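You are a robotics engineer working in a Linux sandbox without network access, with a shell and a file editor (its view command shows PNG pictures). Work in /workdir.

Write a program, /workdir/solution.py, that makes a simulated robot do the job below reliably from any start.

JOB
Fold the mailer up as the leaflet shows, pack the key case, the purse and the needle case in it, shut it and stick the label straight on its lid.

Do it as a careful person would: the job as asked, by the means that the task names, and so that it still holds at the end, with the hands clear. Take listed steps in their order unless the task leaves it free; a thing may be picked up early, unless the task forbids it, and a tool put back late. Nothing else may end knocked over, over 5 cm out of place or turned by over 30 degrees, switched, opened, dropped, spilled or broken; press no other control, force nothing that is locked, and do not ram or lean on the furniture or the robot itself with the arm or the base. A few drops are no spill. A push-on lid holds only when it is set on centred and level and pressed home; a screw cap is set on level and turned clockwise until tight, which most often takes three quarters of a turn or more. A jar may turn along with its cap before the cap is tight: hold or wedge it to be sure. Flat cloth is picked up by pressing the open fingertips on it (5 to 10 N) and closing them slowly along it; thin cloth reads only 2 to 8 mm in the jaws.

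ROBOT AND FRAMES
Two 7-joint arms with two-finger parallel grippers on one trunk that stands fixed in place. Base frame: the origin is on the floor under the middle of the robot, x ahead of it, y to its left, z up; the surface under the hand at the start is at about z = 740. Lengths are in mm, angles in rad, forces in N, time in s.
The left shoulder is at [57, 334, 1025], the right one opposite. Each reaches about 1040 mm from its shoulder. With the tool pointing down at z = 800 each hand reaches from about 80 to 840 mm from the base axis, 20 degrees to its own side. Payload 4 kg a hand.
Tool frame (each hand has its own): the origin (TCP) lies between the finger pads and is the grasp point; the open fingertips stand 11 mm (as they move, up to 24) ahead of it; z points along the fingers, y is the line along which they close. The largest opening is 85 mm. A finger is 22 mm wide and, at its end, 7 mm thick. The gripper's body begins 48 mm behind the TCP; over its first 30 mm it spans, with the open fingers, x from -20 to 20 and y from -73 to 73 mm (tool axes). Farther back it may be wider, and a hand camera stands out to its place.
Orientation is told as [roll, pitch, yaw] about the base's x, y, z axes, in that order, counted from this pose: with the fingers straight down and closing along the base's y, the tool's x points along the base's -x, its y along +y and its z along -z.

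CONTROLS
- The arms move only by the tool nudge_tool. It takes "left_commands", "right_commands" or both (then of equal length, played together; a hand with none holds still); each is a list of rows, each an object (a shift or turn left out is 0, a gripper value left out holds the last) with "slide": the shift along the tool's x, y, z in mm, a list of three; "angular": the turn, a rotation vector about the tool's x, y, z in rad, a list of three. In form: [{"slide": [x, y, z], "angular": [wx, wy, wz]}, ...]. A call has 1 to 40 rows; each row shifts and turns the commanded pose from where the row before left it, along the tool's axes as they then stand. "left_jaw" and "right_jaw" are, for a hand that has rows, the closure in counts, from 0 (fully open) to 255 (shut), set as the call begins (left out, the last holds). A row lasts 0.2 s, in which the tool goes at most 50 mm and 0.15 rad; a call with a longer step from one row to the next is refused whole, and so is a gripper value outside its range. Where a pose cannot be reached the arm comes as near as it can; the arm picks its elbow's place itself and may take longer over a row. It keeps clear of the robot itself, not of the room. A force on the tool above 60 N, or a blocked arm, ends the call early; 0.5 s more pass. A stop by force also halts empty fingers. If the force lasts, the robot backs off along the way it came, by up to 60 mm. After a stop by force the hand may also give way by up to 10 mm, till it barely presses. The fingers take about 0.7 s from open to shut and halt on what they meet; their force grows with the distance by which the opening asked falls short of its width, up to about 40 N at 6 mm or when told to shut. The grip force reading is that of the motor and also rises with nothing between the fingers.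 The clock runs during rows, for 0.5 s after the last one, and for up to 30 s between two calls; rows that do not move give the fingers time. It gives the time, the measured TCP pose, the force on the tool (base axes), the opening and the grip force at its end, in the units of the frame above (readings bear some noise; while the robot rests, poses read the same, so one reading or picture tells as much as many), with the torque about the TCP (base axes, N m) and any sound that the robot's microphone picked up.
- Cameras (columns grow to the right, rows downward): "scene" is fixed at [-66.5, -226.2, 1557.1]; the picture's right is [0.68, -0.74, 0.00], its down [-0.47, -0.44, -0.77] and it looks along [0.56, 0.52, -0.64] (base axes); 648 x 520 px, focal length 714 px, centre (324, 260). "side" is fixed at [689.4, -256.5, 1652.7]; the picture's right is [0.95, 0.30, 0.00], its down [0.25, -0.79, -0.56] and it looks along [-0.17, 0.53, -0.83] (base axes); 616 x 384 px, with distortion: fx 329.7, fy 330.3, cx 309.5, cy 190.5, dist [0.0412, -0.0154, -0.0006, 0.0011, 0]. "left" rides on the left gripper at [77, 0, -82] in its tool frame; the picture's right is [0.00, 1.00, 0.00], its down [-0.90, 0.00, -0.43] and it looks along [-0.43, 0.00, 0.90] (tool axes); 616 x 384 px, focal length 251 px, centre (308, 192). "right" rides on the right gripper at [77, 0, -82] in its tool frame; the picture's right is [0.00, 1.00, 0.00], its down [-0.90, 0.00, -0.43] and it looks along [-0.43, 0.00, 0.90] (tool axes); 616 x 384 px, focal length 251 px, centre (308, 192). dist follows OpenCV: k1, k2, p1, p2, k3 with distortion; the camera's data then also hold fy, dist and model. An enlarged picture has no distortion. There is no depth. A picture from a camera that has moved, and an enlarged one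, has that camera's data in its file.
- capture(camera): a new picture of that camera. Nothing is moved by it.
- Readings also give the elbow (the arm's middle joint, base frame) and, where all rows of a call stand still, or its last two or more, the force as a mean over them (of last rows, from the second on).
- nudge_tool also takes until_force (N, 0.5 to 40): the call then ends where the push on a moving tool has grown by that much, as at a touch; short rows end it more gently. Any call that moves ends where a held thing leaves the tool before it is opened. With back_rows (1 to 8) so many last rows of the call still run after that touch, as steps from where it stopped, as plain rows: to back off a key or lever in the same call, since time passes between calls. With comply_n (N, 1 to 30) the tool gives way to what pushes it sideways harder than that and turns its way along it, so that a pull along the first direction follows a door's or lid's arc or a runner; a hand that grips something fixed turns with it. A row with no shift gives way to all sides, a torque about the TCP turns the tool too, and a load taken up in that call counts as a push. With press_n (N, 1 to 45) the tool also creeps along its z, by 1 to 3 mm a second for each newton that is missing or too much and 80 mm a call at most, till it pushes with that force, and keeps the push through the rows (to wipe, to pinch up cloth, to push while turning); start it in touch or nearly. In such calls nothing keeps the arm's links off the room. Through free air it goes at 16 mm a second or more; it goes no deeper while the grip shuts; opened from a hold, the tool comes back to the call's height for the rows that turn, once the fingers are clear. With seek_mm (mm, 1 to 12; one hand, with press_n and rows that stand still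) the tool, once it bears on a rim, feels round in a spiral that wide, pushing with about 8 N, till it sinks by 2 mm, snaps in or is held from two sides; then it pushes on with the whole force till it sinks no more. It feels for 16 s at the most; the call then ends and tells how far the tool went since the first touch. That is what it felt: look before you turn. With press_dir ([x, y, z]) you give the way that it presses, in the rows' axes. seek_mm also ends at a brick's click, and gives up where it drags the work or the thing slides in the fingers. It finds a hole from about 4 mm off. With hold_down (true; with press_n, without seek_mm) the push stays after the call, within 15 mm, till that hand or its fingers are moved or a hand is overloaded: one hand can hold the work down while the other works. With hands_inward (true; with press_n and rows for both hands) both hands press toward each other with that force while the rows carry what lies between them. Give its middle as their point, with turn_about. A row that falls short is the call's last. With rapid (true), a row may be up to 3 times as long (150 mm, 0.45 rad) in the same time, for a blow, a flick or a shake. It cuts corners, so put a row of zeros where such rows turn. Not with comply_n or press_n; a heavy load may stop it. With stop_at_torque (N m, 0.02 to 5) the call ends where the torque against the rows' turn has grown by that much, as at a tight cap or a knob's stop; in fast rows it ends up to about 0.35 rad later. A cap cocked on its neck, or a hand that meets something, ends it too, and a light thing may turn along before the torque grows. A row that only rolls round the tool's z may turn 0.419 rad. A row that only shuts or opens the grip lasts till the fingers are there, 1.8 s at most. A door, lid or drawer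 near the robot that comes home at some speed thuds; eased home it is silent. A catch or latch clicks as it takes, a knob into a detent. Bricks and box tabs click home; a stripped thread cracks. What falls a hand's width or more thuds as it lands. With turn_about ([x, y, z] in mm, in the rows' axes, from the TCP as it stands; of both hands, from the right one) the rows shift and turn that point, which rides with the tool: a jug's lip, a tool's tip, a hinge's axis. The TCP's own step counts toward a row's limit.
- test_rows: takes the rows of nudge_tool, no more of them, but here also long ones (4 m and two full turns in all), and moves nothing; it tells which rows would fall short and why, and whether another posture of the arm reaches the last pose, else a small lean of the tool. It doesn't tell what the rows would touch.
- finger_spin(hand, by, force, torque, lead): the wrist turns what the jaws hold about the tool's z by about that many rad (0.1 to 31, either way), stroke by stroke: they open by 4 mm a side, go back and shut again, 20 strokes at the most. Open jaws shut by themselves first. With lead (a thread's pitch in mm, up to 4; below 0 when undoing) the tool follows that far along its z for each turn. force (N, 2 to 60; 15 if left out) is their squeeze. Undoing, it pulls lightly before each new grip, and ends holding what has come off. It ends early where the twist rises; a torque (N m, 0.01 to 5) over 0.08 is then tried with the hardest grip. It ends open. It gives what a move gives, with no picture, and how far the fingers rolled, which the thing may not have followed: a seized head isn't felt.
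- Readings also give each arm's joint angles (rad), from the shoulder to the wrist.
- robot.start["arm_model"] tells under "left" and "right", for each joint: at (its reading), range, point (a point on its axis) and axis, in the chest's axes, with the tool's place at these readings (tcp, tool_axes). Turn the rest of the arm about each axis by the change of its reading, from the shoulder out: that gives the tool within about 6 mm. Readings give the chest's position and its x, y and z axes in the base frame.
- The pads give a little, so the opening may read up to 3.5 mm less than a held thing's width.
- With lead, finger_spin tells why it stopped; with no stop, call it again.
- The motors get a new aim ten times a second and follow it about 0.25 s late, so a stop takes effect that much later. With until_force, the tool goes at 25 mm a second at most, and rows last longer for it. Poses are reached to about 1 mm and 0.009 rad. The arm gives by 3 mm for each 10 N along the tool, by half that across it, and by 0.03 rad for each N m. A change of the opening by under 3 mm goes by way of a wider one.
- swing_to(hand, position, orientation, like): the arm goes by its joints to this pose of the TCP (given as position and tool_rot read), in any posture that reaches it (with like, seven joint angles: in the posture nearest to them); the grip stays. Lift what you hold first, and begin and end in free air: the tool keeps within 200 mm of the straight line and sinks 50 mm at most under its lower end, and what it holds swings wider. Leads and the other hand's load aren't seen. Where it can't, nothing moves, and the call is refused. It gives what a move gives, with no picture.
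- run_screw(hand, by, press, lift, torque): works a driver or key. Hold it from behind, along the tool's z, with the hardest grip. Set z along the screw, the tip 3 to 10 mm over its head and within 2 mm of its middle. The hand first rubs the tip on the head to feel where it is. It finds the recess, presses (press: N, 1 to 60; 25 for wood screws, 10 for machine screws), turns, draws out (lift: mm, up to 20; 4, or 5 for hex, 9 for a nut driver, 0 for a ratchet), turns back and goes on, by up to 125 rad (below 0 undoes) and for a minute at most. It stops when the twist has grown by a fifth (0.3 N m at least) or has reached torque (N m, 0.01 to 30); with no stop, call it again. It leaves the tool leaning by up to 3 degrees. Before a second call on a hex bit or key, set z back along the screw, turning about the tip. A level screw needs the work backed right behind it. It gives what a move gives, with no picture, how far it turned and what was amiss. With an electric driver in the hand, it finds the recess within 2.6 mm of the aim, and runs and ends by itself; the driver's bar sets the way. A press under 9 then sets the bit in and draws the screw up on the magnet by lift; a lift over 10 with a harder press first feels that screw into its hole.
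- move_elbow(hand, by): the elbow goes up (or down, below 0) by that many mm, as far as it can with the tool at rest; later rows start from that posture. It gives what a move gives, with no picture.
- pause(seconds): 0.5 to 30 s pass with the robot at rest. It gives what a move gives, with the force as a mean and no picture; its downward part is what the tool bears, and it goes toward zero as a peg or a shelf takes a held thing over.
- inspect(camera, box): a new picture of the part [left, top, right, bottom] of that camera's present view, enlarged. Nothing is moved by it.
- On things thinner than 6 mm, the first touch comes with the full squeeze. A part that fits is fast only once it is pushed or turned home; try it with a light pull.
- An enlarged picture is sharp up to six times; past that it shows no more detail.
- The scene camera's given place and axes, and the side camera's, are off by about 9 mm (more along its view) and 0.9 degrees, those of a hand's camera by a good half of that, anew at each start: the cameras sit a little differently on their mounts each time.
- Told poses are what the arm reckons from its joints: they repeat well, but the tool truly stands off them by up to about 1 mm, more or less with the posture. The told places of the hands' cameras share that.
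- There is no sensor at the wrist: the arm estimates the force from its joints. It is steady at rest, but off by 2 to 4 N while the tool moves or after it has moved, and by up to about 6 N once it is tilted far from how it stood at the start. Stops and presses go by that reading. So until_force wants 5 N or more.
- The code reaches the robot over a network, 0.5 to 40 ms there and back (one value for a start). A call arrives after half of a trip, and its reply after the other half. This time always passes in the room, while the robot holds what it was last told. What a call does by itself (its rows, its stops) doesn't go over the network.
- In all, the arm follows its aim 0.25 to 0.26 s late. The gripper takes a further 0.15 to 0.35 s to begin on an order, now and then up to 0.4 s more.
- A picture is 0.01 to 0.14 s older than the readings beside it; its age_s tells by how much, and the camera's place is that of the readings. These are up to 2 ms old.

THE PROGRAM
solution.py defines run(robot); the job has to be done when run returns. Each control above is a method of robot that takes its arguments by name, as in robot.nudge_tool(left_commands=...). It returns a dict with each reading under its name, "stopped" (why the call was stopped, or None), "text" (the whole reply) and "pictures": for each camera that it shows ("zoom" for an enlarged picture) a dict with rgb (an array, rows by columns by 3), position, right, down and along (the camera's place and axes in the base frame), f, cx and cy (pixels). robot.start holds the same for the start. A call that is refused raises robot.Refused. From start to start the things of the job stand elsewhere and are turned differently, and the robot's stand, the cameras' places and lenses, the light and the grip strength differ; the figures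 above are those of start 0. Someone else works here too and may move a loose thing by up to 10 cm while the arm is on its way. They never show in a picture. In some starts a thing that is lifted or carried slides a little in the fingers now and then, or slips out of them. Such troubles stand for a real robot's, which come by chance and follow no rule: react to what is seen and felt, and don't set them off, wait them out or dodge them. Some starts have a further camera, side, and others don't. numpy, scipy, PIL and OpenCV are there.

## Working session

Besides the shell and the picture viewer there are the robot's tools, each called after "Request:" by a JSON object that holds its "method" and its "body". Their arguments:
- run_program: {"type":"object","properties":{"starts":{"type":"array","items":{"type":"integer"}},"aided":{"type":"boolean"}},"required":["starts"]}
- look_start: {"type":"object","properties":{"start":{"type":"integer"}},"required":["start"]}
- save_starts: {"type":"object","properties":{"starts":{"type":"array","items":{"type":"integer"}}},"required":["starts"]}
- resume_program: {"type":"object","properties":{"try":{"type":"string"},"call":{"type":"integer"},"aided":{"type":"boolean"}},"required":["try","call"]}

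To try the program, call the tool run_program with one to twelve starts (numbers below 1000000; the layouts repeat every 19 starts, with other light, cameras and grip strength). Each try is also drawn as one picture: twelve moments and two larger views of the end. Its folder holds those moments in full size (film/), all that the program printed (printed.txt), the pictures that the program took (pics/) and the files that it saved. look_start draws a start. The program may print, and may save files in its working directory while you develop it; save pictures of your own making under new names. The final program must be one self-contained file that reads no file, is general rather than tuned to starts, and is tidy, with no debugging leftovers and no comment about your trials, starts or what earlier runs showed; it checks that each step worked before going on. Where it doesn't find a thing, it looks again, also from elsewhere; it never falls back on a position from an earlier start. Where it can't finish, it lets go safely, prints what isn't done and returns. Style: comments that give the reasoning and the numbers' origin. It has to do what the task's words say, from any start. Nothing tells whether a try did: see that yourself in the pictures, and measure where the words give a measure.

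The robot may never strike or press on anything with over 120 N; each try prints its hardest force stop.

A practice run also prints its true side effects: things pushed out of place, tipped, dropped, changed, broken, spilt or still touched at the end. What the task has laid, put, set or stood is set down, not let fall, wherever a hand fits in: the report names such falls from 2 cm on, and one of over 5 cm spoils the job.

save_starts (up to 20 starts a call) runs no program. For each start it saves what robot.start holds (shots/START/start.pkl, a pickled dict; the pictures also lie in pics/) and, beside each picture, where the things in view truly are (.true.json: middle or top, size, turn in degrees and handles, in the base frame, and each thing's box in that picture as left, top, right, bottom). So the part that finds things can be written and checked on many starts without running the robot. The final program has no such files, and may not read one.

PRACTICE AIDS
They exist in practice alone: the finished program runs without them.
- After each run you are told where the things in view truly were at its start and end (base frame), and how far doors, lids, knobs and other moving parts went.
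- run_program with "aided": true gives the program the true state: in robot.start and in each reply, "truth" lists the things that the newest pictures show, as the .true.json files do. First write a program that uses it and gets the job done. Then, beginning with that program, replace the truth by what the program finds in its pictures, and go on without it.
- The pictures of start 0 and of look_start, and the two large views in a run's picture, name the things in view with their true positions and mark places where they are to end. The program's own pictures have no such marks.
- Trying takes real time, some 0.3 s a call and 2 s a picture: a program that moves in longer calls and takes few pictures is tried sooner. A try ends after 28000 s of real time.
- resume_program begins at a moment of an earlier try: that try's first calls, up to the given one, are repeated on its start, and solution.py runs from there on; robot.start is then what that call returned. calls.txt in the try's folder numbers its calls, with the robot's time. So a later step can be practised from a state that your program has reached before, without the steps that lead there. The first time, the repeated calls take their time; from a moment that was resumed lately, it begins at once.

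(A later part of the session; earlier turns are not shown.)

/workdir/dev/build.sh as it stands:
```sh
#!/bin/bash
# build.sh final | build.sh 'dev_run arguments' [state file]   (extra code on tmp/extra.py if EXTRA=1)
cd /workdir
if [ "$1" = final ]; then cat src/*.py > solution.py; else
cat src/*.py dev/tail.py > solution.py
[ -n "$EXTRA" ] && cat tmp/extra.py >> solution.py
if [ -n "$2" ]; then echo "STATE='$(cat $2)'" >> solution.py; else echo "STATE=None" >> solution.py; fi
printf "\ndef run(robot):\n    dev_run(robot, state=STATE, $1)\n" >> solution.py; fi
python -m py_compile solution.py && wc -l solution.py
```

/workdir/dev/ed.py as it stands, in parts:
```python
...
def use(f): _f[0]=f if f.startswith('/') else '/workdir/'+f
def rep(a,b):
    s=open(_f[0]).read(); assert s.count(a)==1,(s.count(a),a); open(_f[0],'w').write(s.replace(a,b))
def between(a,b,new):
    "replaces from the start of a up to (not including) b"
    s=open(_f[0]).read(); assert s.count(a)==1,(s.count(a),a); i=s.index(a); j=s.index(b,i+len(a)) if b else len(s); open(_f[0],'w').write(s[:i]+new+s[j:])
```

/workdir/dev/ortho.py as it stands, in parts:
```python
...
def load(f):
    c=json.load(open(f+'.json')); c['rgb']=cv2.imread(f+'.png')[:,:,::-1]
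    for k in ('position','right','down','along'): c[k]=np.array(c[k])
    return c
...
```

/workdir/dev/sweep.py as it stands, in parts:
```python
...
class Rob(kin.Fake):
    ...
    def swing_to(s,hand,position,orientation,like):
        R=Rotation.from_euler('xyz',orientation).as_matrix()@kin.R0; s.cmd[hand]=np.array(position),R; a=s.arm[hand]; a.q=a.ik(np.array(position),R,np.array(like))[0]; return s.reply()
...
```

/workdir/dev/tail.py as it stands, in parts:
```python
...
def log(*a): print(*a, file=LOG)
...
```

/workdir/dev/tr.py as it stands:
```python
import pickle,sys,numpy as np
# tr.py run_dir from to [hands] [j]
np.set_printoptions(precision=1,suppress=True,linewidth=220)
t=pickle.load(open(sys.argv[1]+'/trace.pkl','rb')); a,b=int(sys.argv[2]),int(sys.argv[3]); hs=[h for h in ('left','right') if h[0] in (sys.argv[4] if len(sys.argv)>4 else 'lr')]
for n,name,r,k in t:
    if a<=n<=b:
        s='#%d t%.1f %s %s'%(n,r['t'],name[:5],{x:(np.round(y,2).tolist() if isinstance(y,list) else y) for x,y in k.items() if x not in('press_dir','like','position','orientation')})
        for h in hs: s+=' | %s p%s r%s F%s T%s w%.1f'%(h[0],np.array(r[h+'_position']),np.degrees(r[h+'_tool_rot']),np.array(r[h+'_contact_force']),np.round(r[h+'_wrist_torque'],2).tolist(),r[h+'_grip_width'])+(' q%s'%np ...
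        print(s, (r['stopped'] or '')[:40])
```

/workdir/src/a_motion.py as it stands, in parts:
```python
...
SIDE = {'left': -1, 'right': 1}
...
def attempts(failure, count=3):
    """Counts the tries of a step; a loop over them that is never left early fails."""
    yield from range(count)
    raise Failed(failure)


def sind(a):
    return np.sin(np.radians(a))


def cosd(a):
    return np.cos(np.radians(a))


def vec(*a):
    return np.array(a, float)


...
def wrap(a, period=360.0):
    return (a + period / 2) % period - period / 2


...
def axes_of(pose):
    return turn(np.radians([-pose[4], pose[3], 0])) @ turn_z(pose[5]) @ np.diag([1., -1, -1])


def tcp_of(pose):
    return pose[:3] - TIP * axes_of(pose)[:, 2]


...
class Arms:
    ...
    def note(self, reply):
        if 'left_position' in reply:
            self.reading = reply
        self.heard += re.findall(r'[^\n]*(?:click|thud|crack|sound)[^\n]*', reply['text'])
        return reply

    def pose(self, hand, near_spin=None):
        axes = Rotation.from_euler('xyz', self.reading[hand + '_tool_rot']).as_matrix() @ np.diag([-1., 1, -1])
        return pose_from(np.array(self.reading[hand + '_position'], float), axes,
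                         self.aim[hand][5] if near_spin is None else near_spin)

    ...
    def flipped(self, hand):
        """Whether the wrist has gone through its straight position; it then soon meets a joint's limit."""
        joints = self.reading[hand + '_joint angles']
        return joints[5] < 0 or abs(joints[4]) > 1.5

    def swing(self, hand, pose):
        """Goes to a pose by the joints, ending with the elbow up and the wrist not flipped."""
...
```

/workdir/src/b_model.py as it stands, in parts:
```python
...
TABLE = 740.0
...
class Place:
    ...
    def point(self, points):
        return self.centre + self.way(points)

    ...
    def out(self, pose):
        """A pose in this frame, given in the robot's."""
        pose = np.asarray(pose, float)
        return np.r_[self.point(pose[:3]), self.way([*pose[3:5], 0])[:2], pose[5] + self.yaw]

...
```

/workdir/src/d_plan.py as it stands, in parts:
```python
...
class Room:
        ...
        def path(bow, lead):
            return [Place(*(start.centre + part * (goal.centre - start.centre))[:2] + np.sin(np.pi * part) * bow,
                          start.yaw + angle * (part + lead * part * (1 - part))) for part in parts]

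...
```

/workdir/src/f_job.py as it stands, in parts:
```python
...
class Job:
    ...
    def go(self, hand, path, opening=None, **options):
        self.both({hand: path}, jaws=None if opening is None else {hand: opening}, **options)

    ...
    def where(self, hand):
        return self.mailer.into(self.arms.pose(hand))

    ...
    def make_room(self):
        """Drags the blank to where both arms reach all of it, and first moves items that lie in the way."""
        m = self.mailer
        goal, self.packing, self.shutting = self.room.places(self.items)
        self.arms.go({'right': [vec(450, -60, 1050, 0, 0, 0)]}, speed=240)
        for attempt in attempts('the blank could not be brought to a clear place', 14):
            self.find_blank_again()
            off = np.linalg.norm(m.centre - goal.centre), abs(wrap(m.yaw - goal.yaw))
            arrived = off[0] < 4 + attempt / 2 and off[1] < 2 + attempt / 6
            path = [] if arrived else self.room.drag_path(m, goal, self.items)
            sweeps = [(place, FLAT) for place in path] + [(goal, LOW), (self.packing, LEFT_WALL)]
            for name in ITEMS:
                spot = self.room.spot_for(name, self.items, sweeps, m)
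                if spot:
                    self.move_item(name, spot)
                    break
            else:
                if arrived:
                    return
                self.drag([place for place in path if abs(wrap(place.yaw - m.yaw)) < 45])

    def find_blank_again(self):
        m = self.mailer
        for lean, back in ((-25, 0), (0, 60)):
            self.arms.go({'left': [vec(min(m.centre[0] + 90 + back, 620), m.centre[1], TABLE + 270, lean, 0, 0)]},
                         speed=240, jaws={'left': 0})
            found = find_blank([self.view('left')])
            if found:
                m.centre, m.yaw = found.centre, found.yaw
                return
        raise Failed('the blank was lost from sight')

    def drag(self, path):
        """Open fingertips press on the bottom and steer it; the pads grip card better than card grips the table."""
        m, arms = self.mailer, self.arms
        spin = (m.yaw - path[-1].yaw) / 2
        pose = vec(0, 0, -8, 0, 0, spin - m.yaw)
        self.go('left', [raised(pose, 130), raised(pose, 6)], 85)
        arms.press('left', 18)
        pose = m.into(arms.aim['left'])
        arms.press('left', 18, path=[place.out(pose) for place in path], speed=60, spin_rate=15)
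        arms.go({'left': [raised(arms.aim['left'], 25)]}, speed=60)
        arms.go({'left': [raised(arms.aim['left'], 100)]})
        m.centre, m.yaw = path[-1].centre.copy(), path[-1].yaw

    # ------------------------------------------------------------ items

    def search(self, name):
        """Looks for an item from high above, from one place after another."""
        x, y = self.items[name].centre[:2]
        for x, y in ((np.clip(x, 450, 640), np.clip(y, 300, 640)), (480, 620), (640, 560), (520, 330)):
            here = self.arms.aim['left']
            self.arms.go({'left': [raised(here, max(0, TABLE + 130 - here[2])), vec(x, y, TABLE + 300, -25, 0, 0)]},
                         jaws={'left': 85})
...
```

```bash
cd /workdir && ls runs | tr '\n' ' '; for r in 034 035 036 038; do for d in runs/${r}_*; do echo "=== $d"; cut -c1-230 $d/printed.txt | tail -32; done; done
```

```text
002_start2 003_start12 004_start12 005_start12 006_start12 007_start12 008_start12 009_start12 010_start12 011_start12 012_start12 013_start12 014_start12 015_start12 016_start12 017_start12 018_start12 019_start12 020_start12 021_start12 022_start12 023_start12 024_start12 025_start12 026_start12 027_start12 028_start12 029_start12 030_start12 031_start12 032_start12 033_start12 034_start12 035_start12 036_start12 037_start0 037_start1 037_start2 037_start3 038_start12 039_start12 040_start12 041_start12 042_start12 043_start12 044_start12 045_start12 046_start12 047_start12 048_start12 049_start12 050_start12 050_start18 051_start12 052_start12 052_start14 053_start14 054_start14 055_start1 055_start11 055_start15 055_start16 055_start6 055_start9 056_start14 056_start3 057_start1 057_start14 057_start6 057_start9 058_start12 059_start1 059_start12 059_start14 059_start6 060_start12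 061_start12 062_start0 062_start10 062_start13 062_start15 062_start17 062_start2 062_start4 062_start7 062_start8 062_start9 063_start0 063_start12 063_start15 063_start17 063_start7 063_start9 === runs/034_start12
begin       t476 c[462 268] y-92 p [-42  -3   5] F [ 0 -2 31] front=88 back=86 lfe=86 lbe=86 ro=90 rt=48 ri=125 rbe=90
light       t481 c[462 268] y-92 p [95  4 21] F [ 0 -1 -1] rt=58 ri=122
      [90.4, 57.8, 121.7] 9.2 39.6 [ 95.4   3.6  21.4   0.  -29.6  90.3]
   STOP stopped in row 2 (right hand): the held thing left the tool; the commanded pose is now the measured one
down 16     t483 c[462 268] y-92 p [95  5 21] F [ 3 -3  6] rt=59 ri=120
      [90.4, 59.3, 120.3] 9.2 14.3 [ 95.4   4.7  20.9   0.2 -29.8  90.2]
down 11     t485 c[462 268] y-92 p [95  5 21] F [ 5 -5 13] 
      [90.4, 60.2, 119.4] 9.2 13.8 [ 95.5   4.8  20.7  -0.2 -30.2  90.1]
down 6      t487 c[462 268] y-92 p [96  6 18] F [ 6 -6 18] rt=61 ri=119
      [90.4, 60.6, 119.0] 9.2 14.4 [ 95.6   5.7  18.4  -0.1 -30.4  89.9]
w 3         t489 c[462 268] y-92 p [96  6 18] F [ 6 -5 18] 
      [90.3, 60.9, 118.7] 9.2 22.7 [ 95.6   5.7  18.3  -0.1 -30.3  89.9]
w 9         t492 c[462 268] y-92 p [95  6 18] F [ 3 -1  0] rt=57 ri=121
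      [90.4, 57.4, 120.8] 10.5 1.1 [ 95.1   5.9  18.4   0.2 -30.1  90. ]
open        t493 c[462 268] y-92 p [96  6 19] F [2 1 1] rt=55 ri=118
      [90.3, 54.9, 118.1] 22.8 0.4 [ 95.7   5.9  18.6  -0.1 -30.1  90.1]
up          t495 c[462 268] y-92 p [96  6 27] F [ 0 -1 -2] rt=51 ri=121
      [90.1, 51.0, 120.8] 22.8 0.9 [ 95.7   6.1  26.7   0.  -30.1  90.2]
=== runs/035_start12
begin       t476 c[462 268] y-92 p [-42  -3   5] F [ 0 -2 31] front=88 back=86 lfe=86 lbe=86 ro=90 rt=48 ri=125 rbe=90
   STOP stopped in row 4 (right hand): the held thing left the tool; the commanded pose is now the measured one
12          t481 c[462 268] y-92 p [94  6 18] F [ 6 -5 13] rt=56 ri=120
      [90.3, 56.2, 119.6] 13.3 [ 93.5   5.5  17.8   0.2 -29.9  90.1]
swung       t483 c[462 268] y-92 p [95  5 17] F [ 4 -4 12] rt=69 ri=109
      [90.4, 68.7, 109.1] 12.2 [ 94.8   5.5  16.6  -1.8 -29.7  91.1]
swung       t485 c[462 268] y-92 p [96  6 17] F [ 4 -4 12] 
      [90.4, 68.7, 109.6] 12.9 [ 95.6   5.6  16.7  -2.8 -29.7  91.5]
p25         t487 c[462 268] y-92 p [95  6 16] F [ 8 -7 26] 
      [90.4, 68.8, 109.5] 12.9 [ 95.3   5.6  16.1  -2.7 -29.5  91.7]
p35         t489 c[462 268] y-92 p [95  5 16] F [10 -9 34] 
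      [90.4, 68.9, 109.5] 12.9 [ 95.1   5.3  15.7  -2.6 -29.1  91.6]
p45         t491 c[462 268] y-92 p [95  5 15] F [ 12 -12  45] 
      [90.4, 68.9, 109.4] 12.2 [ 94.6   5.4  15.3  -2.4 -28.9  91.6]
swung       t492 c[462 268] y-92 p [96  6 15] F [ 13 -10  47] 
      [90.4, 68.9, 109.5] 13.6 [ 95.7   5.6  15.4  -3.8 -28.9  92.5]
up          t494 c[463 268] y-92 p [97  5 16] F [ 7 -7 33] 
      [90.4, 68.8, 109.6] 22.4 [ 97.3   5.5  15.9  -5.4 -29.3  92.6]
done        t496 c[463 268] y-92 p [97  5 90] F [ 1  0 -2] ro=52 rt=38 ri=78 rbe=88
      [51.7, 38.2, 77.8] 22.4 [ 96.5   4.8  89.9  -1.7 -30.7  89.5]
=== runs/036_start12
begin       t476 c[462 268] y-92 p [-42  -3   5] F [ 0 -2 31] front=88 back=86 lfe=86 lbe=86 ro=90 rt=48 ri=125 rbe=90
start       t476 c[462 268] y-92 p [94  2 32] F [-2  4 -2] 
      [90.4, 48.5, 124.6] 12.9 [ 93.7   1.6  32.5   0.2 -20.2  90.8]
   STOP stopped in row 5 (right hand): the held thing left the tool; the commanded pose is now the measured one
6           t482 c[462 268] y-92 p [94  5 18] F [ 4 -3  6] rt=54 ri=122
      [90.4, 53.6, 121.9] 13.3 [ 93.6   5.   18.1   0.3 -29.6  90.1]
swung       t485 c[462 268] y-92 p [97  5 18] F [-1  0  4] rt=60 ri=120
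      [90.4, 60.0, 119.6] 13.3 [ 97.5   5.1  18.1  -5.5 -29.8  92.1]
p15         t487 c[462 268] y-92 p [97  5 17] F [ 2 -3 14] rt=62 ri=118
      [90.3, 61.9, 117.8] 13.6 [ 97.1   5.2  17.4  -5.4 -29.8  92.1]
p30         t489 c[462 268] y-92 p [97  5 16] F [ 6 -6 29] rt=73 ri=108
      [90.4, 72.6, 107.5] 14.3 [ 96.8   4.9  15.7  -5.5 -29.3  92. ]
p45         t491 c[462 268] y-92 p [97  5 14] F [ 10 -10  45] rt=80 ri=100 heard: click, click
      [90.4, 80.1, 100.0] 14.3 [ 96.6   4.8  14.4  -5.3 -29.1  91.8]
pinch       t494 c[462 268] y-92 p [96  5 14] F [ 16 -14  43] rt=82 ri=99
      [90.4, 81.5, 98.8] 11.6 [ 96.1   5.1  14.1  -3.4 -29.   91. ]
loose       t495 c[463 268] y-92 p [97  4 13] F [ 12 -11  44] rt=94 ri=86
      [90.4, 94.2, 86.2] 13.6 [ 97.    3.9  12.8  -4.4 -28.7  91.8]
p45         t497 c[463 268] y-92 p [96  4 13] F [ 12 -11  45] 
      [90.4, 94.2, 86.2] 13.6 [ 96.5   4.1  12.7  -4.2 -28.6  92.1]
=== runs/038_start12
   STOP stopped in row 4 (left hand): the held thing left the tool; the commanded pose is now the measured one
w14.3       t553 c[464 270] y-92 p [-93   0  33] F [ 2  1 -1] lo=90 lt=46 li=126 lbe=90 rt=93
   STOP stopped in row 7 (left hand): the held thing left the tool; the commanded pose is now the measured one
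swung       t559 c[464 271] y-92 p [-97   5  20] F [ 7  0 -2] lt=59 li=120
pressed     t561 c[464 271] y-92 p [-97   5  14] F [ 7 -5 43] lt=82 li=98 heard: click, click
loosened    t563 c[464 271] y-92 p [-98   5  13] F [ 7 -6 46] lt=95 li=85
locked      t566 c[464 271] y-92 p [-97   4 115] F [1 1 3] lt=94
walls done  t575 c[463 269] y-92 p [-242   -9  169] F [-2  2  0] 
Traceback (most recent call last):
  File "solution.py", line 693, in run
    for n in ('key case','purse','needle case'): level=j.pack(n,level)
                                                       ~~~~~~^^^^^^^^^
  File "solution.py", line 564, in pack
    arms.go({'left': [raised(grip, 130), raised(grip, 30)]}, jaws={'left': min(85, width + 30)}, spin_rate=70)
    ~~~~~~~^^^^^^^^^^^^^^^^^^^^^^^^^^^^^^^^^^^^^^^^^^^^^^^^^^^^^^^^^^^^^^^^^^^^^^^^^^^^^^^^^^^^^^^^^^^^^^^^^^^
  File "solution.py", line 177, in go
    stopped = self.move(paths, **options)
  File "solution.py", line 156, in move
    reply = self.note(self.robot.nudge_tool(
                      ~~~~~~~~~~~~~~~~~~~~~^
Refused: row 1 steps farther than a row can; nothing moved
```

```bash
cd /workdir && python - <<'E'
import pickle,numpy as np
for s in (0,12):
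    t=pickle.load(open(f'runs/063_start{s}/trace.pkl','rb'))
    for i,(n,name,r,k) in enumerate(t):
        if name=='swing_to': print(s,n,t[i-1][2]['t'],r['t'],k,r['text'][:600])
t=pickle.load(open(f'runs/063_start12/trace.pkl','rb'))
print(t[-30][2]['text'])
E
grep -n "swing" runs/04[7-9]*/calls.txt | head; grep -n "swing" runs/063_start12/calls.txt
```

```text
12 192 385.4 397.8 {'hand': 'right', 'position': [449.56187336465945, 70.18429633015961, 1083.635386072293], 'orientation': [-0.17453292519943298, 0.0, 3.114877682663856], 'like': [0.8049670859480174, 0.5, 0.0, 1.4, 0.0, 1.2, -0.8316820568739542]} t: 397.8
left_position: [464.1, 362.8, 768.3]
left_tool_rot: [0.007, -0.251, -1.601]
left_contact_force: [-0.8, 0.5, 32.6]
left_still pressing with: 32
left_wrist_torque: [0.21, 0.37, -0.14]
left_grip_width: 0.0
left_grasp_force: 30.1
left_joint angles: [-0.552, 0.757, -0.414, 1.939, 0.066, 0.552, -1.365]
left_elbow: [301.0, 486.0, 1332.0]
right_position: [449.8, 70.3, 1084.4]
right_tool_rot: [-0.173, 0.003, 3.115]
right_contact_force: [-0.3, 1.0, -0.2]
right_wrist_torque: [-0.25, -0.06, 0.08]
right_grip_width: 0.0
right_grasp_force: 28.3
right_joint angles: [0.846, 0.513, 0.223, 1.072, -0.243
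t: 425.8
left_position: [464.4, 363.5, 768.2]
left_tool_rot: [0.009, -0.249, -1.601]
left_contact_force: [-1.8, 0.9, 30.9]
left_mean force: [-1.7, 0.78, 30.88]
left_still pressing with: 32
left_wrist_torque: [0.23, 0.24, -0.21]
left_grip_width: 0.0
left_grasp_force: 30.1
left_joint angles: [-0.552, 0.756, -0.412, 1.939, 0.066, 0.55, -1.365]
left_elbow: [300.9, 485.0, 1333.0]
right_position: [465.4, 228.0, 876.4]
right_tool_rot: [-0.782, 0.002, 3.109]
right_contact_force: [1.5, 0.9, -0.2]
right_mean force: [1.57, 0.75, -0.23]
right_wrist_torque: [-0.14, -0.08, 0.25]
right_grip_width: 70.4
right_grasp_force: 0.9
right_joint angles: [0.447, 0.855, -0.443, 1.545, -0.784, 0.351, -0.005]
right_elbow: [347.0, -199.1, 1303.0]
right joints allow a turn about the tool's z of: [3.316, -4.712]
chest position: [-0.4, -0.5, 1024.7]
chest axes: [[1.0, 0.0, 0.0005], [0.0, 1.0, 0.0004], [-0.0005, -0.0004, 1.0]]
runs/048_start12/calls.txt:389:389 684.2 s swing_to
runs/049_start12/calls.txt:389:389 684.3 s swing_to
192:192 397.8 s swing_to
```

```bash
cd /workdir
PYTHONPATH=dev python - <<'E'
from ed import *
use('src/f_job.py')
between('    def drag(self, path):','    # ------------------------------------------------------------ items','''    def drag(self, path):
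        """Both hands press on the blank and steer it: the pads grip card better than card grips the table."""
        m, arms = self.mailer, self.arms
        leftward = 90 - (m.yaw + wrap(path[-1].yaw - m.yaw) / 2)      # half way, one hand is beside the other
        spot = (105 + 30 * abs(cosd(leftward))) * vec(cosd(leftward), sind(leftward), 0)

        def on(places, z):
            return {hand: [np.r_[place.point(vec(0, 0, z) - s * spot), 0, -s * 15, 0] for place in places]
                    for hand, s in SIDE.items()}
        for z, speed in ((130, 240), (12, 200), (1.5, 25)):      # 3 mm into the card, the arm bears on it with 10 N
            arms.go(on([m], z), speed=speed, jaws=dict(left=0, right=0), loaded=True)
        arms.go(on(path, 1.5), speed=60, loaded=True)
        arms.go(on(path[-1:], 7), speed=8, loaded=True)      # as the load eases, the blank catches up with the soft arms
        arms.go(on(path[-1:], 130))
        m.centre, m.yaw = path[-1].centre.copy(), path[-1].yaw

''')
rep('''        self.arms.go({'right': [vec(450, -60, 1050, 0, 0, 0)]}, speed=240)
        for attempt in attempts('the blank could not be brought to a clear place', 14):''','''        for attempt in attempts('the blank could not be brought to a clear place', 12):''')
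rep('''            self.arms.go({'left': [vec(min(m.centre[0] + 90 + back, 620), m.centre[1], TABLE + 270, lean, 0, 0)]},
                         speed=240, jaws={'left': 0})''','''            self.arms.go({'left': [vec(min(m.centre[0] + 90 + back, 620), m.centre[1], TABLE + 270, lean, 0, 0)],
                          'right': [vec(450, -60, TABLE + 270, 0, 0, 0)]}, speed=240, jaws={'left': 0})''')
rep("abs(wrap(place.yaw - m.yaw)) < 45]","abs(wrap(place.yaw - m.yaw)) < 65]")
E
cat dev/ed.py; grep -n "def drag" -A18 src/f_job.py | head -30
cat > tmp/extra.py <<'E'


def swings(job):
    arms, robot = job.arms, job.arms.robot
    rng = np.random.default_rng(int(job.label.centre[0]))
    job.go('left', [(-240, -10, 320, -10, 0, 90)])
    for k, like in enumerate(([0.28, 0.71, -1.05, 1.03, -2.62, -1.53, 1.99], [0.28, 0.71, -1.05, 1.03, -2.62, -1.53, 1.99], [0.91, 0.52, 0.34, 1.08, 2.84, -1.47, -0.63])):
        spin0 = 90 if k < 2 else 270
        for z in (320, 250):
            start = job.mailer.out((240, -10, z, 10, 0, spin0))
            ang = Rotation.from_matrix(axes_of(start) @ np.diag([-1., 1, -1])).as_euler('xyz')
            job.go('right', [(240, -10, z, 10, 0, job.where('right')[5]), (240, -10, z, 10, 0, spin0)])
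            try: arms.note(robot.swing_to(hand='right', position=tcp_of(start).tolist(), orientation=ang.tolist(), like=like))
            except robot.Refused as e: continue
            arms.aim['right'] = arms.pose('right', start[5]); break
        log('flipped?', arms.flipped('right'), np.round(arms.reading['right_joint angles'], 2).tolist(), 't', job.spy.t)
        if not arms.flipped('right'): continue
        for spin in ([0, 90, 180, 270] if k == 0 else rng.permutation([0, 90, 180, 270])):
            try:
                t = job.spy.t; arms.swing('right', job.mailer.out((240, -10, 320, 10, 0, spin)))
                log('  to', spin, 'ok %.1fs' % (job.spy.t - t), np.round(arms.reading['right_joint angles'], 2).tolist()); break
            except robot.Refused: log('  to', spin, 'refused')
E
EXTRA=1 dev/build.sh "until='front_wall',extra=swings"
```

```text
"usage: from ed import *; use(file); rep(a,b)"
_f=[None]
def use(f): _f[0]=f if f.startswith('/') else '/workdir/'+f
def rep(a,b):
    s=open(_f[0]).read(); assert s.count(a)==1,(s.count(a),a); open(_f[0],'w').write(s.replace(a,b))
def between(a,b,new):
    "replaces from the start of a up to (not including) b"
    s=open(_f[0]).read(); assert s.count(a)==1,(s.count(a),a); i=s.index(a); j=s.index(b,i+len(a)) if b else len(s); open(_f[0],'w').write(s[:i]+new+s[j:])
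127:    def drag(self, path):
128-        """Both hands press on the blank and steer it: the pads grip card better than card grips the table."""
129-        m, arms = self.mailer, self.arms
130-        leftward = 90 - (m.yaw + wrap(path[-1].yaw - m.yaw) / 2)      # half way, one hand is beside the other
131-        spot = (105 + 30 * abs(cosd(leftward))) * vec(cosd(leftward), sind(leftward), 0)
132-
133-        def on(places, z):
134-            return {hand: [np.r_[place.point(vec(0, 0, z) - s * spot), 0, -s * 15, 0] for place in places]
135-                    for hand, s in SIDE.items()}
136-        for z, speed in ((130, 240), (12, 200), (1.5, 25)):      # 3 mm into the card, the arm bears on it with 10 N
137-            arms.go(on([m], z), speed=speed, jaws=dict(left=0, right=0), loaded=True)
138-        arms.go(on(path, 1.5), speed=60, loaded=True)
139-        arms.go(on(path[-1:], 7), speed=8, loaded=True)      # as the load eases, the blank catches up with the soft arms
140-        arms.go(on(path[-1:], 130))
141-        m.centre, m.yaw = path[-1].centre.copy(), path[-1].yaw
142-
143-    # ------------------------------------------------------------ items
144-
145-    def search(self, name):
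1772 solution.py
```

Request:
{"method": "run_program", "body": {"starts": [7,9,15,17,8], "aided": true}}

```text
start 7: the program ran to its end; ended at 278 s after 119 calls; force stops 0; side effects: none; picture: runs/064_start7/film.png
truly, at the start (base frame, mm): mailer middle [446.0, 264.0, 741.0], turned 30.0 degrees; key case middle [495.0, 624.0, 748.0], turned -154.0 degrees; mailer inside top [444.0, 267.0, 743.0], turned 30.0 degrees; purse middle [650.0, 711.0, 749.0], turned 152.0 degrees; needle case middle [645.0, 597.0, 748.0], turned -52.0 degrees; label middle [583.0, -4.0, 815.0], turned -73.0 degrees; mailer left front ear middle [388.0, 120.0, 741.0], turned to -0.0 degrees (shut 90.0, open 0.0); mailer left wall top middle [298.0, 178.0, 741.0], turned to -0.0 degrees (shut 90.0, open 0.0); mailer left inner wall middle [266.0, 160.0, 741.0], turned to -0.0 degrees (shut 90.0, open 0.0); mailer left outer wall middle [331.0, 197.0, 741.0], turned to -0.0 degrees (shut 90.0, open 0.0); mailer front wall middle [494.0, 181.0, 741.0], turned to 0.0 degrees (shut 90.0, open 0.0); mailer right lid wing middle [449.0, 485.0, 741.0], turned to 0.0 degrees (shut 90.0, open 0.0); label feeder middle [618.0, 6.0, 777.0], turned -73.0 degrees; top frame middle [415.0, -205.0, 761.0], turned -90.0 degrees; leather gusset middle [593.0, -153.0, 805.0], turned -90.0 degrees; mailer tuck flap middle [306.0, 507.0, 741.0], turned to -0.0 degrees (shut 90.0, open 0.0)
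truly, at the end (base frame, mm): mailer middle [450.0, 331.0, 742.0], turned -95.0 degrees; key case middle [501.0, 666.0, 748.0], turned -154.0 degrees; mailer inside top [454.0, 330.0, 743.0], turned -95.0 degrees; purse middle [650.0, 711.0, 749.0], turned 152.0 degrees; needle case middle [645.0, 597.0, 748.0], turned -52.0 degrees; label middle [583.0, -4.0, 815.0], turned -73.0 degrees; mailer left inner wall middle [468.0, 538.0, 742.0], turned to -0.0 degrees (shut 90.0, open 0.0); mailer right inner wall middle [432.0, 123.0, 742.0], turned to 0.0 degrees (shut 90.0, open 0.0); mailer right wall top middle [435.0, 160.0, 742.0], turned to 0.3 degrees (shut 90.0, open 0.0); mailer left wall top middle [465.0, 501.0, 742.0], turned to 0.4 degrees (shut 90.0, open 0.0); mailer right outer wall middle [438.0, 198.0, 741.0], turned to -0.0 degrees (shut 90.0, open 0.0); mailer left outer wall middle [462.0, 463.0, 742.0], turned to 0.0 degrees (shut 90.0, open 0.0); mailer right front ear middle [345.0, 217.0, 742.0], turned to 0.1 degrees (shut 90.0, open 0.0); mailer left front ear middle [366.0, 461.0, 742.0], turned to 0.1 degrees (shut 90.0, open 0.0); label feeder middle [618.0, 6.0, 777.0], turned -73.0 degrees; mailer right back ear middle [534.0, 200.0, 742.0], turned to 0.1 degrees (shut 90.0, open 0.0)
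truly, parts that move: mailer left front ear turns from 90 (shut) to 0 (open) degrees: -0 at the start, -0 to 0.1 on the way, 0.1 at the end; mailer left wall top turns from 90 (shut) to 0 (open) degrees: -0 at the start, -0 to 0.4 on the way, 0.4 at the end; mailer left inner wall turns from 90 (shut) to 0 (open) degrees: -0 at the start, -0 to -0 on the way, -0 at the end; mailer left outer wall turns from 90 (shut) to 0 (open) degrees: -0 at the start, -0 to -0 on the way, 0 at the end; mailer front wall turns from 90 (shut) to 0 (open) degrees: 0 at the start, 0 to 0 on the way, 0 at the end; mailer right lid wing turns from 90 (shut) to 0 (open) degrees: 0 at the start, 0 to 0.2 on the way, 0.2 at the end; mailer tuck flap turns from 90 (shut) to 0 (open) degrees: -0 at the start, -0 to -0 on the way, 0 at the end; mailer lid turns from 90 (shut) to 0 (open) degrees: -0 at the start, -0 to -0 on the way, 0 at the end
OK t278 real 535

start 9: the program ran to its end; ended at 202 s after 83 calls; force stops 0; side effects: none; picture: runs/064_start9/film.png
truly, at the start (base frame, mm): mailer middle [527.0, 213.0, 741.0], turned -120.0 degrees; key case middle [479.0, 590.0, 748.0], turned 115.0 degrees; mailer inside top [530.0, 211.0, 743.0], turned -120.0 degrees; purse middle [714.0, 549.0, 749.0], turned -86.0 degrees; needle case middle [615.0, 547.0, 748.0], turned -40.0 degrees; label middle [695.0, -71.0, 815.0], turned -91.0 degrees; mailer right inner wall middle [422.0, 33.0, 741.0], turned to 0.0 degrees (shut 90.0, open 0.0); mailer right wall top middle [441.0, 65.0, 741.0], turned to 0.0 degrees (shut 90.0, open 0.0); mailer right outer wall middle [460.0, 98.0, 741.0], turned to 0.0 degrees (shut 90.0, open 0.0); mailer right front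 ear middle [383.0, 155.0, 741.0], turned to -0.0 degrees (shut 90.0, open 0.0); mailer right back ear middle [547.0, 59.0, 741.0], turned to 0.0 degrees (shut 90.0, open 0.0); mailer front wall middle [444.0, 261.0, 741.0], turned to 0.0 degrees (shut 90.0, open 0.0); mailer left front ear middle [507.0, 366.0, 741.0], turned to -0.0 degrees (shut 90.0, open 0.0); mailer right lid wing middle [635.0, 19.0, 741.0], turned to 0.0 degrees (shut 90.0, open 0.0); mailer back wall middle [610.0, 164.0, 741.0], turned to -0.0 degrees (shut 90.0, open 0.0); top frame middle [465.0, -255.0, 761.0], turned -90.0 degrees
truly, at the end (base frame, mm): mailer middle [459.0, 261.0, 742.0], turned -93.0 degrees; key case middle [441.0, 634.0, 748.0], turned 115.0 degrees; mailer inside top [463.0, 261.0, 743.0], turned -93.0 degrees; purse middle [714.0, 549.0, 749.0], turned -86.0 degrees; needle case middle [615.0, 547.0, 748.0], turned -40.0 degrees; label middle [695.0, -71.0, 815.0], turned -91.0 degrees; mailer left inner wall middle [469.0, 469.0, 742.0], turned to -0.0 degrees (shut 90.0, open 0.0); mailer right inner wall middle [448.0, 53.0, 742.0], turned to -0.0 degrees (shut 90.0, open 0.0); mailer left wall top middle [467.0, 431.0, 742.0], turned to 0.3 degrees (shut 90.0, open 0.0); mailer right wall top middle [450.0, 90.0, 742.0], turned to 0.3 degrees (shut 90.0, open 0.0); mailer left outer wall middle [465.0, 394.0, 741.0], turned to -0.0 degrees (shut 90.0, open 0.0); mailer right outer wall middle [452.0, 128.0, 741.0], turned to -0.0 degrees (shut 90.0, open 0.0); mailer left front ear middle [370.0, 388.0, 742.0], turned to 0.0 degrees (shut 90.0, open 0.0); mailer right front ear middle [358.0, 143.0, 742.0], turned to 0.0 degrees (shut 90.0, open 0.0);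 mailer left back ear middle [559.0, 378.0, 742.0], turned to 0.0 degrees (shut 90.0, open 0.0); mailer right back ear middle [547.0, 134.0, 742.0], turned to 0.0 degrees (shut 90.0, open 0.0)
truly, parts that move: mailer right inner wall turns from 90 (shut) to 0 (open) degrees: 0 at the start, 0 to 0 on the way, -0 at the end; mailer right wall top turns from 90 (shut) to 0 (open) degrees: 0 at the start, 0 to 0.3 on the way, 0.3 at the end; mailer right outer wall turns from 90 (shut) to 0 (open) degrees: 0 at the start, 0 to 0 on the way, -0 at the end; mailer right front ear turns from 90 (shut) to 0 (open) degrees: -0 at the start, -0 to -0 on the way, 0 at the end; mailer right back ear turns from 90 (shut) to 0 (open) degrees: 0 at the start, 0 to 0 on the way, 0 at the end; mailer front wall turns from 90 (shut) to 0 (open) degrees: 0 at the start, 0 to 0 on the way, 0 at the end; mailer left front ear turns from 90 (shut) to 0 (open) degrees: -0 at the start, -0 to -0 on the way, 0 at the end; mailer right lid wing turns from 90 (shut) to 0 (open) degrees: 0 at the start, 0 to 0 on the way, 0 at the end
OK t202 real 359

start 15: the program ran to its end; ended at 197 s after 83 calls; force stops 0; side effects: none; picture: runs/064_start15/film.png
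truly, at the start (base frame, mm): mailer middle [600.0, 301.0, 741.0], turned -117.0 degrees; key case middle [540.0, 553.0, 748.0], turned -113.0 degrees; mailer inside top [603.0, 300.0, 743.0], turned -117.0 degrees; purse middle [680.0, 652.0, 749.0], turned 77.0 degrees; needle case middle [791.0, 423.0, 748.0], turned -6.0 degrees; label middle [757.0, -6.0, 815.0], turned -103.0 degrees; mailer left front ear middle [570.0, 453.0, 741.0], turned to -0.0 degrees (shut 90.0, open 0.0); mailer left wall top middle [677.0, 454.0, 741.0], turned to 0.0 degrees (shut 90.0, open 0.0); mailer left inner wall middle [694.0, 487.0, 741.0], turned to 0.0 degrees (shut 90.0, open 0.0); mailer front wall middle [514.0, 344.0, 741.0], turned to 0.0 degrees (shut 90.0, open 0.0); mailer left outer wall middle [660.0, 420.0, 741.0], turned to 0.0 degrees (shut 90.0, open 0.0); mailer right inner wall middle [506.0, 116.0, 741.0], turned to 0.0 degrees (shut 90.0, open 0.0); mailer right wall top middle [523.0, 149.0, 741.0], turned to 0.0 degrees (shut 90.0, open 0.0); mailer right front ear middle [460.0, 235.0, 741.0], turned to -0.0 degrees (shut 90.0, open 0.0); mailer right outer wall middle [540.0, 183.0, 741.0], turned to 0.0 degrees (shut 90.0, open 0.0); mailer left back ear middle [740.0, 368.0, 741.0], turned to 0.0 degrees (shut 90.0, open 0.0)
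truly, at the end (base frame, mm): mailer middle [462.0, 272.0, 742.0], turned -96.0 degrees; key case middle [548.0, 649.0, 748.0], turned -113.0 degrees; mailer inside top [466.0, 272.0, 743.0], turned -96.0 degrees; purse middle [680.0, 652.0, 749.0], turned 77.0 degrees; needle case middle [791.0, 423.0, 748.0], turned -6.0 degrees; label middle [757.0, -6.0, 815.0], turned -103.0 degrees; mailer right inner wall middle [442.0, 65.0, 742.0], turned to -0.0 degrees (shut 90.0, open 0.0); mailer left inner wall middle [483.0, 479.0, 742.0], turned to -0.0 degrees (shut 90.0, open 0.0); mailer right wall top middle [446.0, 102.0, 742.0], turned to 0.4 degrees (shut 90.0, open 0.0); mailer left wall top middle [479.0, 442.0, 742.0], turned to 0.2 degrees (shut 90.0, open 0.0); mailer right outer wall middle [449.0, 140.0, 741.0], turned to -0.0 degrees (shut 90.0, open 0.0); mailer left outer wall middle [475.0, 405.0, 741.0], turned to -0.0 degrees (shut 90.0, open 0.0); mailer right front ear middle [356.0, 160.0, 742.0], turned to 0.0 degrees (shut 90.0, open 0.0); mailer left front ear middle [380.0, 404.0, 742.0], turned to 0.1 degrees (shut 90.0, open 0.0); mailer right back ear middle [545.0, 141.0, 742.0], turned to 0.0 degrees (shut 90.0, open 0.0); mailer left back ear middle [569.0, 385.0, 742.0], turned to 0.1 degrees (shut 90.0, open 0.0)
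truly, parts that move: mailer left front ear turns from 90 (shut) to 0 (open) degrees: -0 at the start, -0 to 0.1 on the way, 0.1 at the end; mailer left wall top turns from 90 (shut) to 0 (open) degrees: 0 at the start, 0 to 0.2 on the way, 0.2 at the end; mailer left inner wall turns from 90 (shut) to 0 (open) degrees: 0 at the start, 0 to 0 on the way, -0 at the end; mailer front wall turns from 90 (shut) to 0 (open) degrees: 0 at the start, 0 to 0 on the way, 0 at the end; mailer left outer wall turns from 90 (shut) to 0 (open) degrees: 0 at the start, 0 to 0 on the way, -0 at the end; mailer right inner wall turns from 90 (shut) to 0 (open) degrees: 0 at the start, 0 to 0 on the way, -0 at the end; mailer right wall top turns from 90 (shut) to 0 (open) degrees: 0 at the start, 0 to 0.4 on the way, 0.4 at the end; mailer right front ear turns from 90 (shut) to 0 (open) degrees: -0 at the start, -0 to -0 on the way, 0 at the end
OK t197 real 339

start 17: the program ran to its end; ended at 202 s after 87 calls; force stops 0; side effects: none; picture: runs/064_start17/film.png
truly, at the start (base frame, mm): mailer middle [446.0, 377.0, 741.0], turned -64.0 degrees; key case middle [597.0, 661.0, 748.0], turned 165.0 degrees; mailer inside top [450.0, 378.0, 743.0], turned -64.0 degrees; purse middle [318.0, 679.0, 749.0], turned -95.0 degrees; needle case middle [421.0, 746.0, 748.0], turned 82.0 degrees; label middle [606.0, 61.0, 815.0], turned -65.0 degrees; mailer left back ear middle [477.0, 528.0, 741.0], turned to 0.0 degrees (shut 90.0, open 0.0); mailer left lid wing middle [568.0, 562.0, 741.0], turned to 0.0 degrees (shut 90.0, open 0.0); mailer left wall top middle [371.0, 530.0, 741.0], turned to 0.0 degrees (shut 90.0, open 0.0); mailer left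 outer wall middle [388.0, 496.0, 741.0], turned to 0.0 degrees (shut 90.0, open 0.0); mailer left inner wall middle [354.0, 563.0, 741.0], turned to 0.0 degrees (shut 90.0, open 0.0); mailer back wall middle [533.0, 419.0, 741.0], turned to -0.0 degrees (shut 90.0, open 0.0); mailer lid middle [617.0, 461.0, 741.0], turned to -0.0 degrees (shut 90.0, open 0.0); leather gusset middle [543.0, -103.0, 805.0], turned -90.0 degrees; pocket wall middle [484.0, -155.0, 805.0], turned -90.0 degrees; mailer left front ear middle [307.0, 445.0, 741.0], turned to -0.0 degrees (shut 90.0, open 0.0)
truly, at the end (base frame, mm): mailer middle [443.0, 346.0, 742.0], turned -103.0 degrees; key case middle [597.0, 661.0, 748.0], turned 165.0 degrees; mailer inside top [446.0, 345.0, 743.0], turned -103.0 degrees; purse middle [318.0, 679.0, 749.0], turned -95.0 degrees; needle case middle [421.0, 746.0, 748.0], turned 82.0 degrees; label middle [606.0, 61.0, 815.0], turned -65.0 degrees; mailer left inner wall middle [489.0, 549.0, 742.0], turned to -0.0 degrees (shut 90.0, open 0.0); mailer right inner wall middle [397.0, 143.0, 742.0], turned to -0.0 degrees (shut 90.0, open 0.0); mailer left wall top middle [480.0, 513.0, 742.0], turned to 0.4 degrees (shut 90.0, open 0.0); mailer right wall top middle [405.0, 179.0, 742.0], turned to 0.2 degrees (shut 90.0, open 0.0); mailer left outer wall middle [472.0, 476.0, 741.0], turned to -0.0 degrees (shut 90.0, open 0.0); mailer right outer wall middle [413.0, 216.0, 741.0], turned to -0.0 degrees (shut 90.0, open 0.0); mailer right front ear middle [323.0, 247.0, 742.0], turned to 0.0 degrees (shut 90.0, open 0.0); mailer left front ear middle [377.0, 486.0, 742.0], turned to 0.0 degrees (shut 90.0, open 0.0); mailer left back ear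 middle [562.0, 445.0, 742.0], turned to 0.1 degrees (shut 90.0, open 0.0); mailer right back ear middle [508.0, 206.0, 742.0], turned to 0.0 degrees (shut 90.0, open 0.0)
truly, parts that move: mailer left back ear turns from 90 (shut) to 0 (open) degrees: 0 at the start, 0 to 0.1 on the way, 0.1 at the end; mailer left lid wing turns from 90 (shut) to 0 (open) degrees: 0 at the start, 0 to 0 on the way, 0 at the end; mailer left wall top turns from 90 (shut) to 0 (open) degrees: 0 at the start, 0 to 0.4 on the way, 0.4 at the end; mailer left outer wall turns from 90 (shut) to 0 (open) degrees: 0 at the start, 0 to 0 on the way, -0 at the end; mailer left inner wall turns from 90 (shut) to 0 (open) degrees: 0 at the start, 0 to 0 on the way, -0 at the end; mailer back wall turns from 90 (shut) to 0 (open) degrees: -0 at the start, -0 to -0 on the way, -0 at the end; mailer lid turns from 90 (shut) to 0 (open) degrees: -0 at the start, -0 to -0 on the way, 0 at the end; mailer left front ear turns from 90 (shut) to 0 (open) degrees: -0 at the start, -0 to -0 on the way, 0 at the end
OK t202 real 404

start 8: the program ran to its end; ended at 167 s after 65 calls; force stops 0; side effects: none; picture: runs/064_start8/film.png
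truly, at the start (base frame, mm): mailer middle [372.0, 331.0, 741.0], turned -105.0 degrees; key case middle [326.0, 596.0, 748.0], turned -96.0 degrees; mailer inside top [375.0, 330.0, 743.0], turned -105.0 degrees; purse middle [603.0, 492.0, 749.0], turned -64.0 degrees; needle case middle [460.0, 751.0, 748.0], turned -81.0 degrees; label middle [668.0, 40.0, 815.0], turned -59.0 degrees; mailer left inner wall middle [424.0, 532.0, 741.0], turned to 0.0 degrees (shut 90.0, open 0.0); mailer left wall top middle [415.0, 496.0, 741.0], turned to 0.0 degrees (shut 90.0, open 0.0); mailer right inner wall middle [319.0, 129.0, 741.0], turned to 0.0 degrees (shut 90.0, open 0.0); mailer left back ear middle [494.0, 425.0, 741.0], turned to 0.0 degrees (shut 90.0, open 0.0); mailer left outer wall middle [405.0, 459.0, 741.0], turned to 0.0 degrees (shut 90.0, open 0.0); mailer right wall top middle [328.0, 165.0, 741.0], turned to 0.0 degrees (shut 90.0, open 0.0); mailer right back ear middle [432.0, 188.0, 741.0], turned to 0.0 degrees (shut 90.0, open 0.0); mailer right outer wall middle [338.0, 202.0, 741.0], turned to 0.0 degrees (shut 90.0, open 0.0); mailer left lid wing middle [585.0, 391.0, 741.0], turned to 0.0 degrees (shut 90.0, open 0.0); leather gusset middle [543.0, -153.0, 805.0], turned -90.0 degrees
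truly, at the end (base frame, mm): mailer middle [449.0, 305.0, 741.0], turned -103.0 degrees; key case middle [326.0, 596.0, 748.0], turned -96.0 degrees; mailer inside top [453.0, 304.0, 743.0], turned -103.0 degrees; purse middle [605.0, 634.0, 749.0], turned -64.0 degrees; needle case middle [460.0, 751.0, 748.0], turned -81.0 degrees; label middle [668.0, 40.0, 815.0], turned -59.0 degrees; mailer left inner wall middle [497.0, 508.0, 742.0], turned to -0.0 degrees (shut 90.0, open 0.0); mailer right inner wall middle [402.0, 103.0, 742.0], turned to -0.0 degrees (shut 90.0, open 0.0); mailer left wall top middle [489.0, 472.0, 742.0], turned to 0.4 degrees (shut 90.0, open 0.0); mailer right wall top middle [410.0, 139.0, 742.0], turned to 0.3 degrees (shut 90.0, open 0.0); mailer left outer wall middle [480.0, 435.0, 741.0], turned to -0.0 degrees (shut 90.0, open 0.0); mailer right outer wall middle [419.0, 176.0, 741.0], turned to -0.0 degrees (shut 90.0, open 0.0); mailer left front ear middle [386.0, 446.0, 742.0], turned to 0.0 degrees (shut 90.0, open 0.0); mailer right front ear middle [329.0, 208.0, 742.0], turned to 0.0 degrees (shut 90.0, open 0.0); mailer left back ear middle [570.0, 403.0, 742.0], turned to 0.0 degrees (shut 90.0, open 0.0); mailer right back ear middle [513.0, 164.0, 742.0], turned to 0.0 degrees (shut 90.0, open 0.0)
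truly, parts that move: mailer left inner wall turns from 90 (shut) to 0 (open) degrees: 0 at the start, 0 to 0 on the way, -0 at the end; mailer left wall top turns from 90 (shut) to 0 (open) degrees: 0 at the start, 0 to 0.4 on the way, 0.4 at the end; mailer right inner wall turns from 90 (shut) to 0 (open) degrees: 0 at the start, 0 to 0 on the way, -0 at the end; mailer left back ear turns from 90 (shut) to 0 (open) degrees: 0 at the start, 0 to 0 on the way, 0 at the end; mailer left outer wall turns from 90 (shut) to 0 (open) degrees: 0 at the start, 0 to 0 on the way, -0 at the end; mailer right wall top turns from 90 (shut) to 0 (open) degrees: 0 at the start, 0 to 0.3 on the way, 0.3 at the end; mailer right back ear turns from 90 (shut) to 0 (open) degrees: 0 at the start, 0 to 0 on the way, 0 at the end; mailer right outer wall turns from 90 (shut) to 0 (open) degrees: 0 at the start, 0 to 0 on the way, -0 at the end
OK t167 real 304
```

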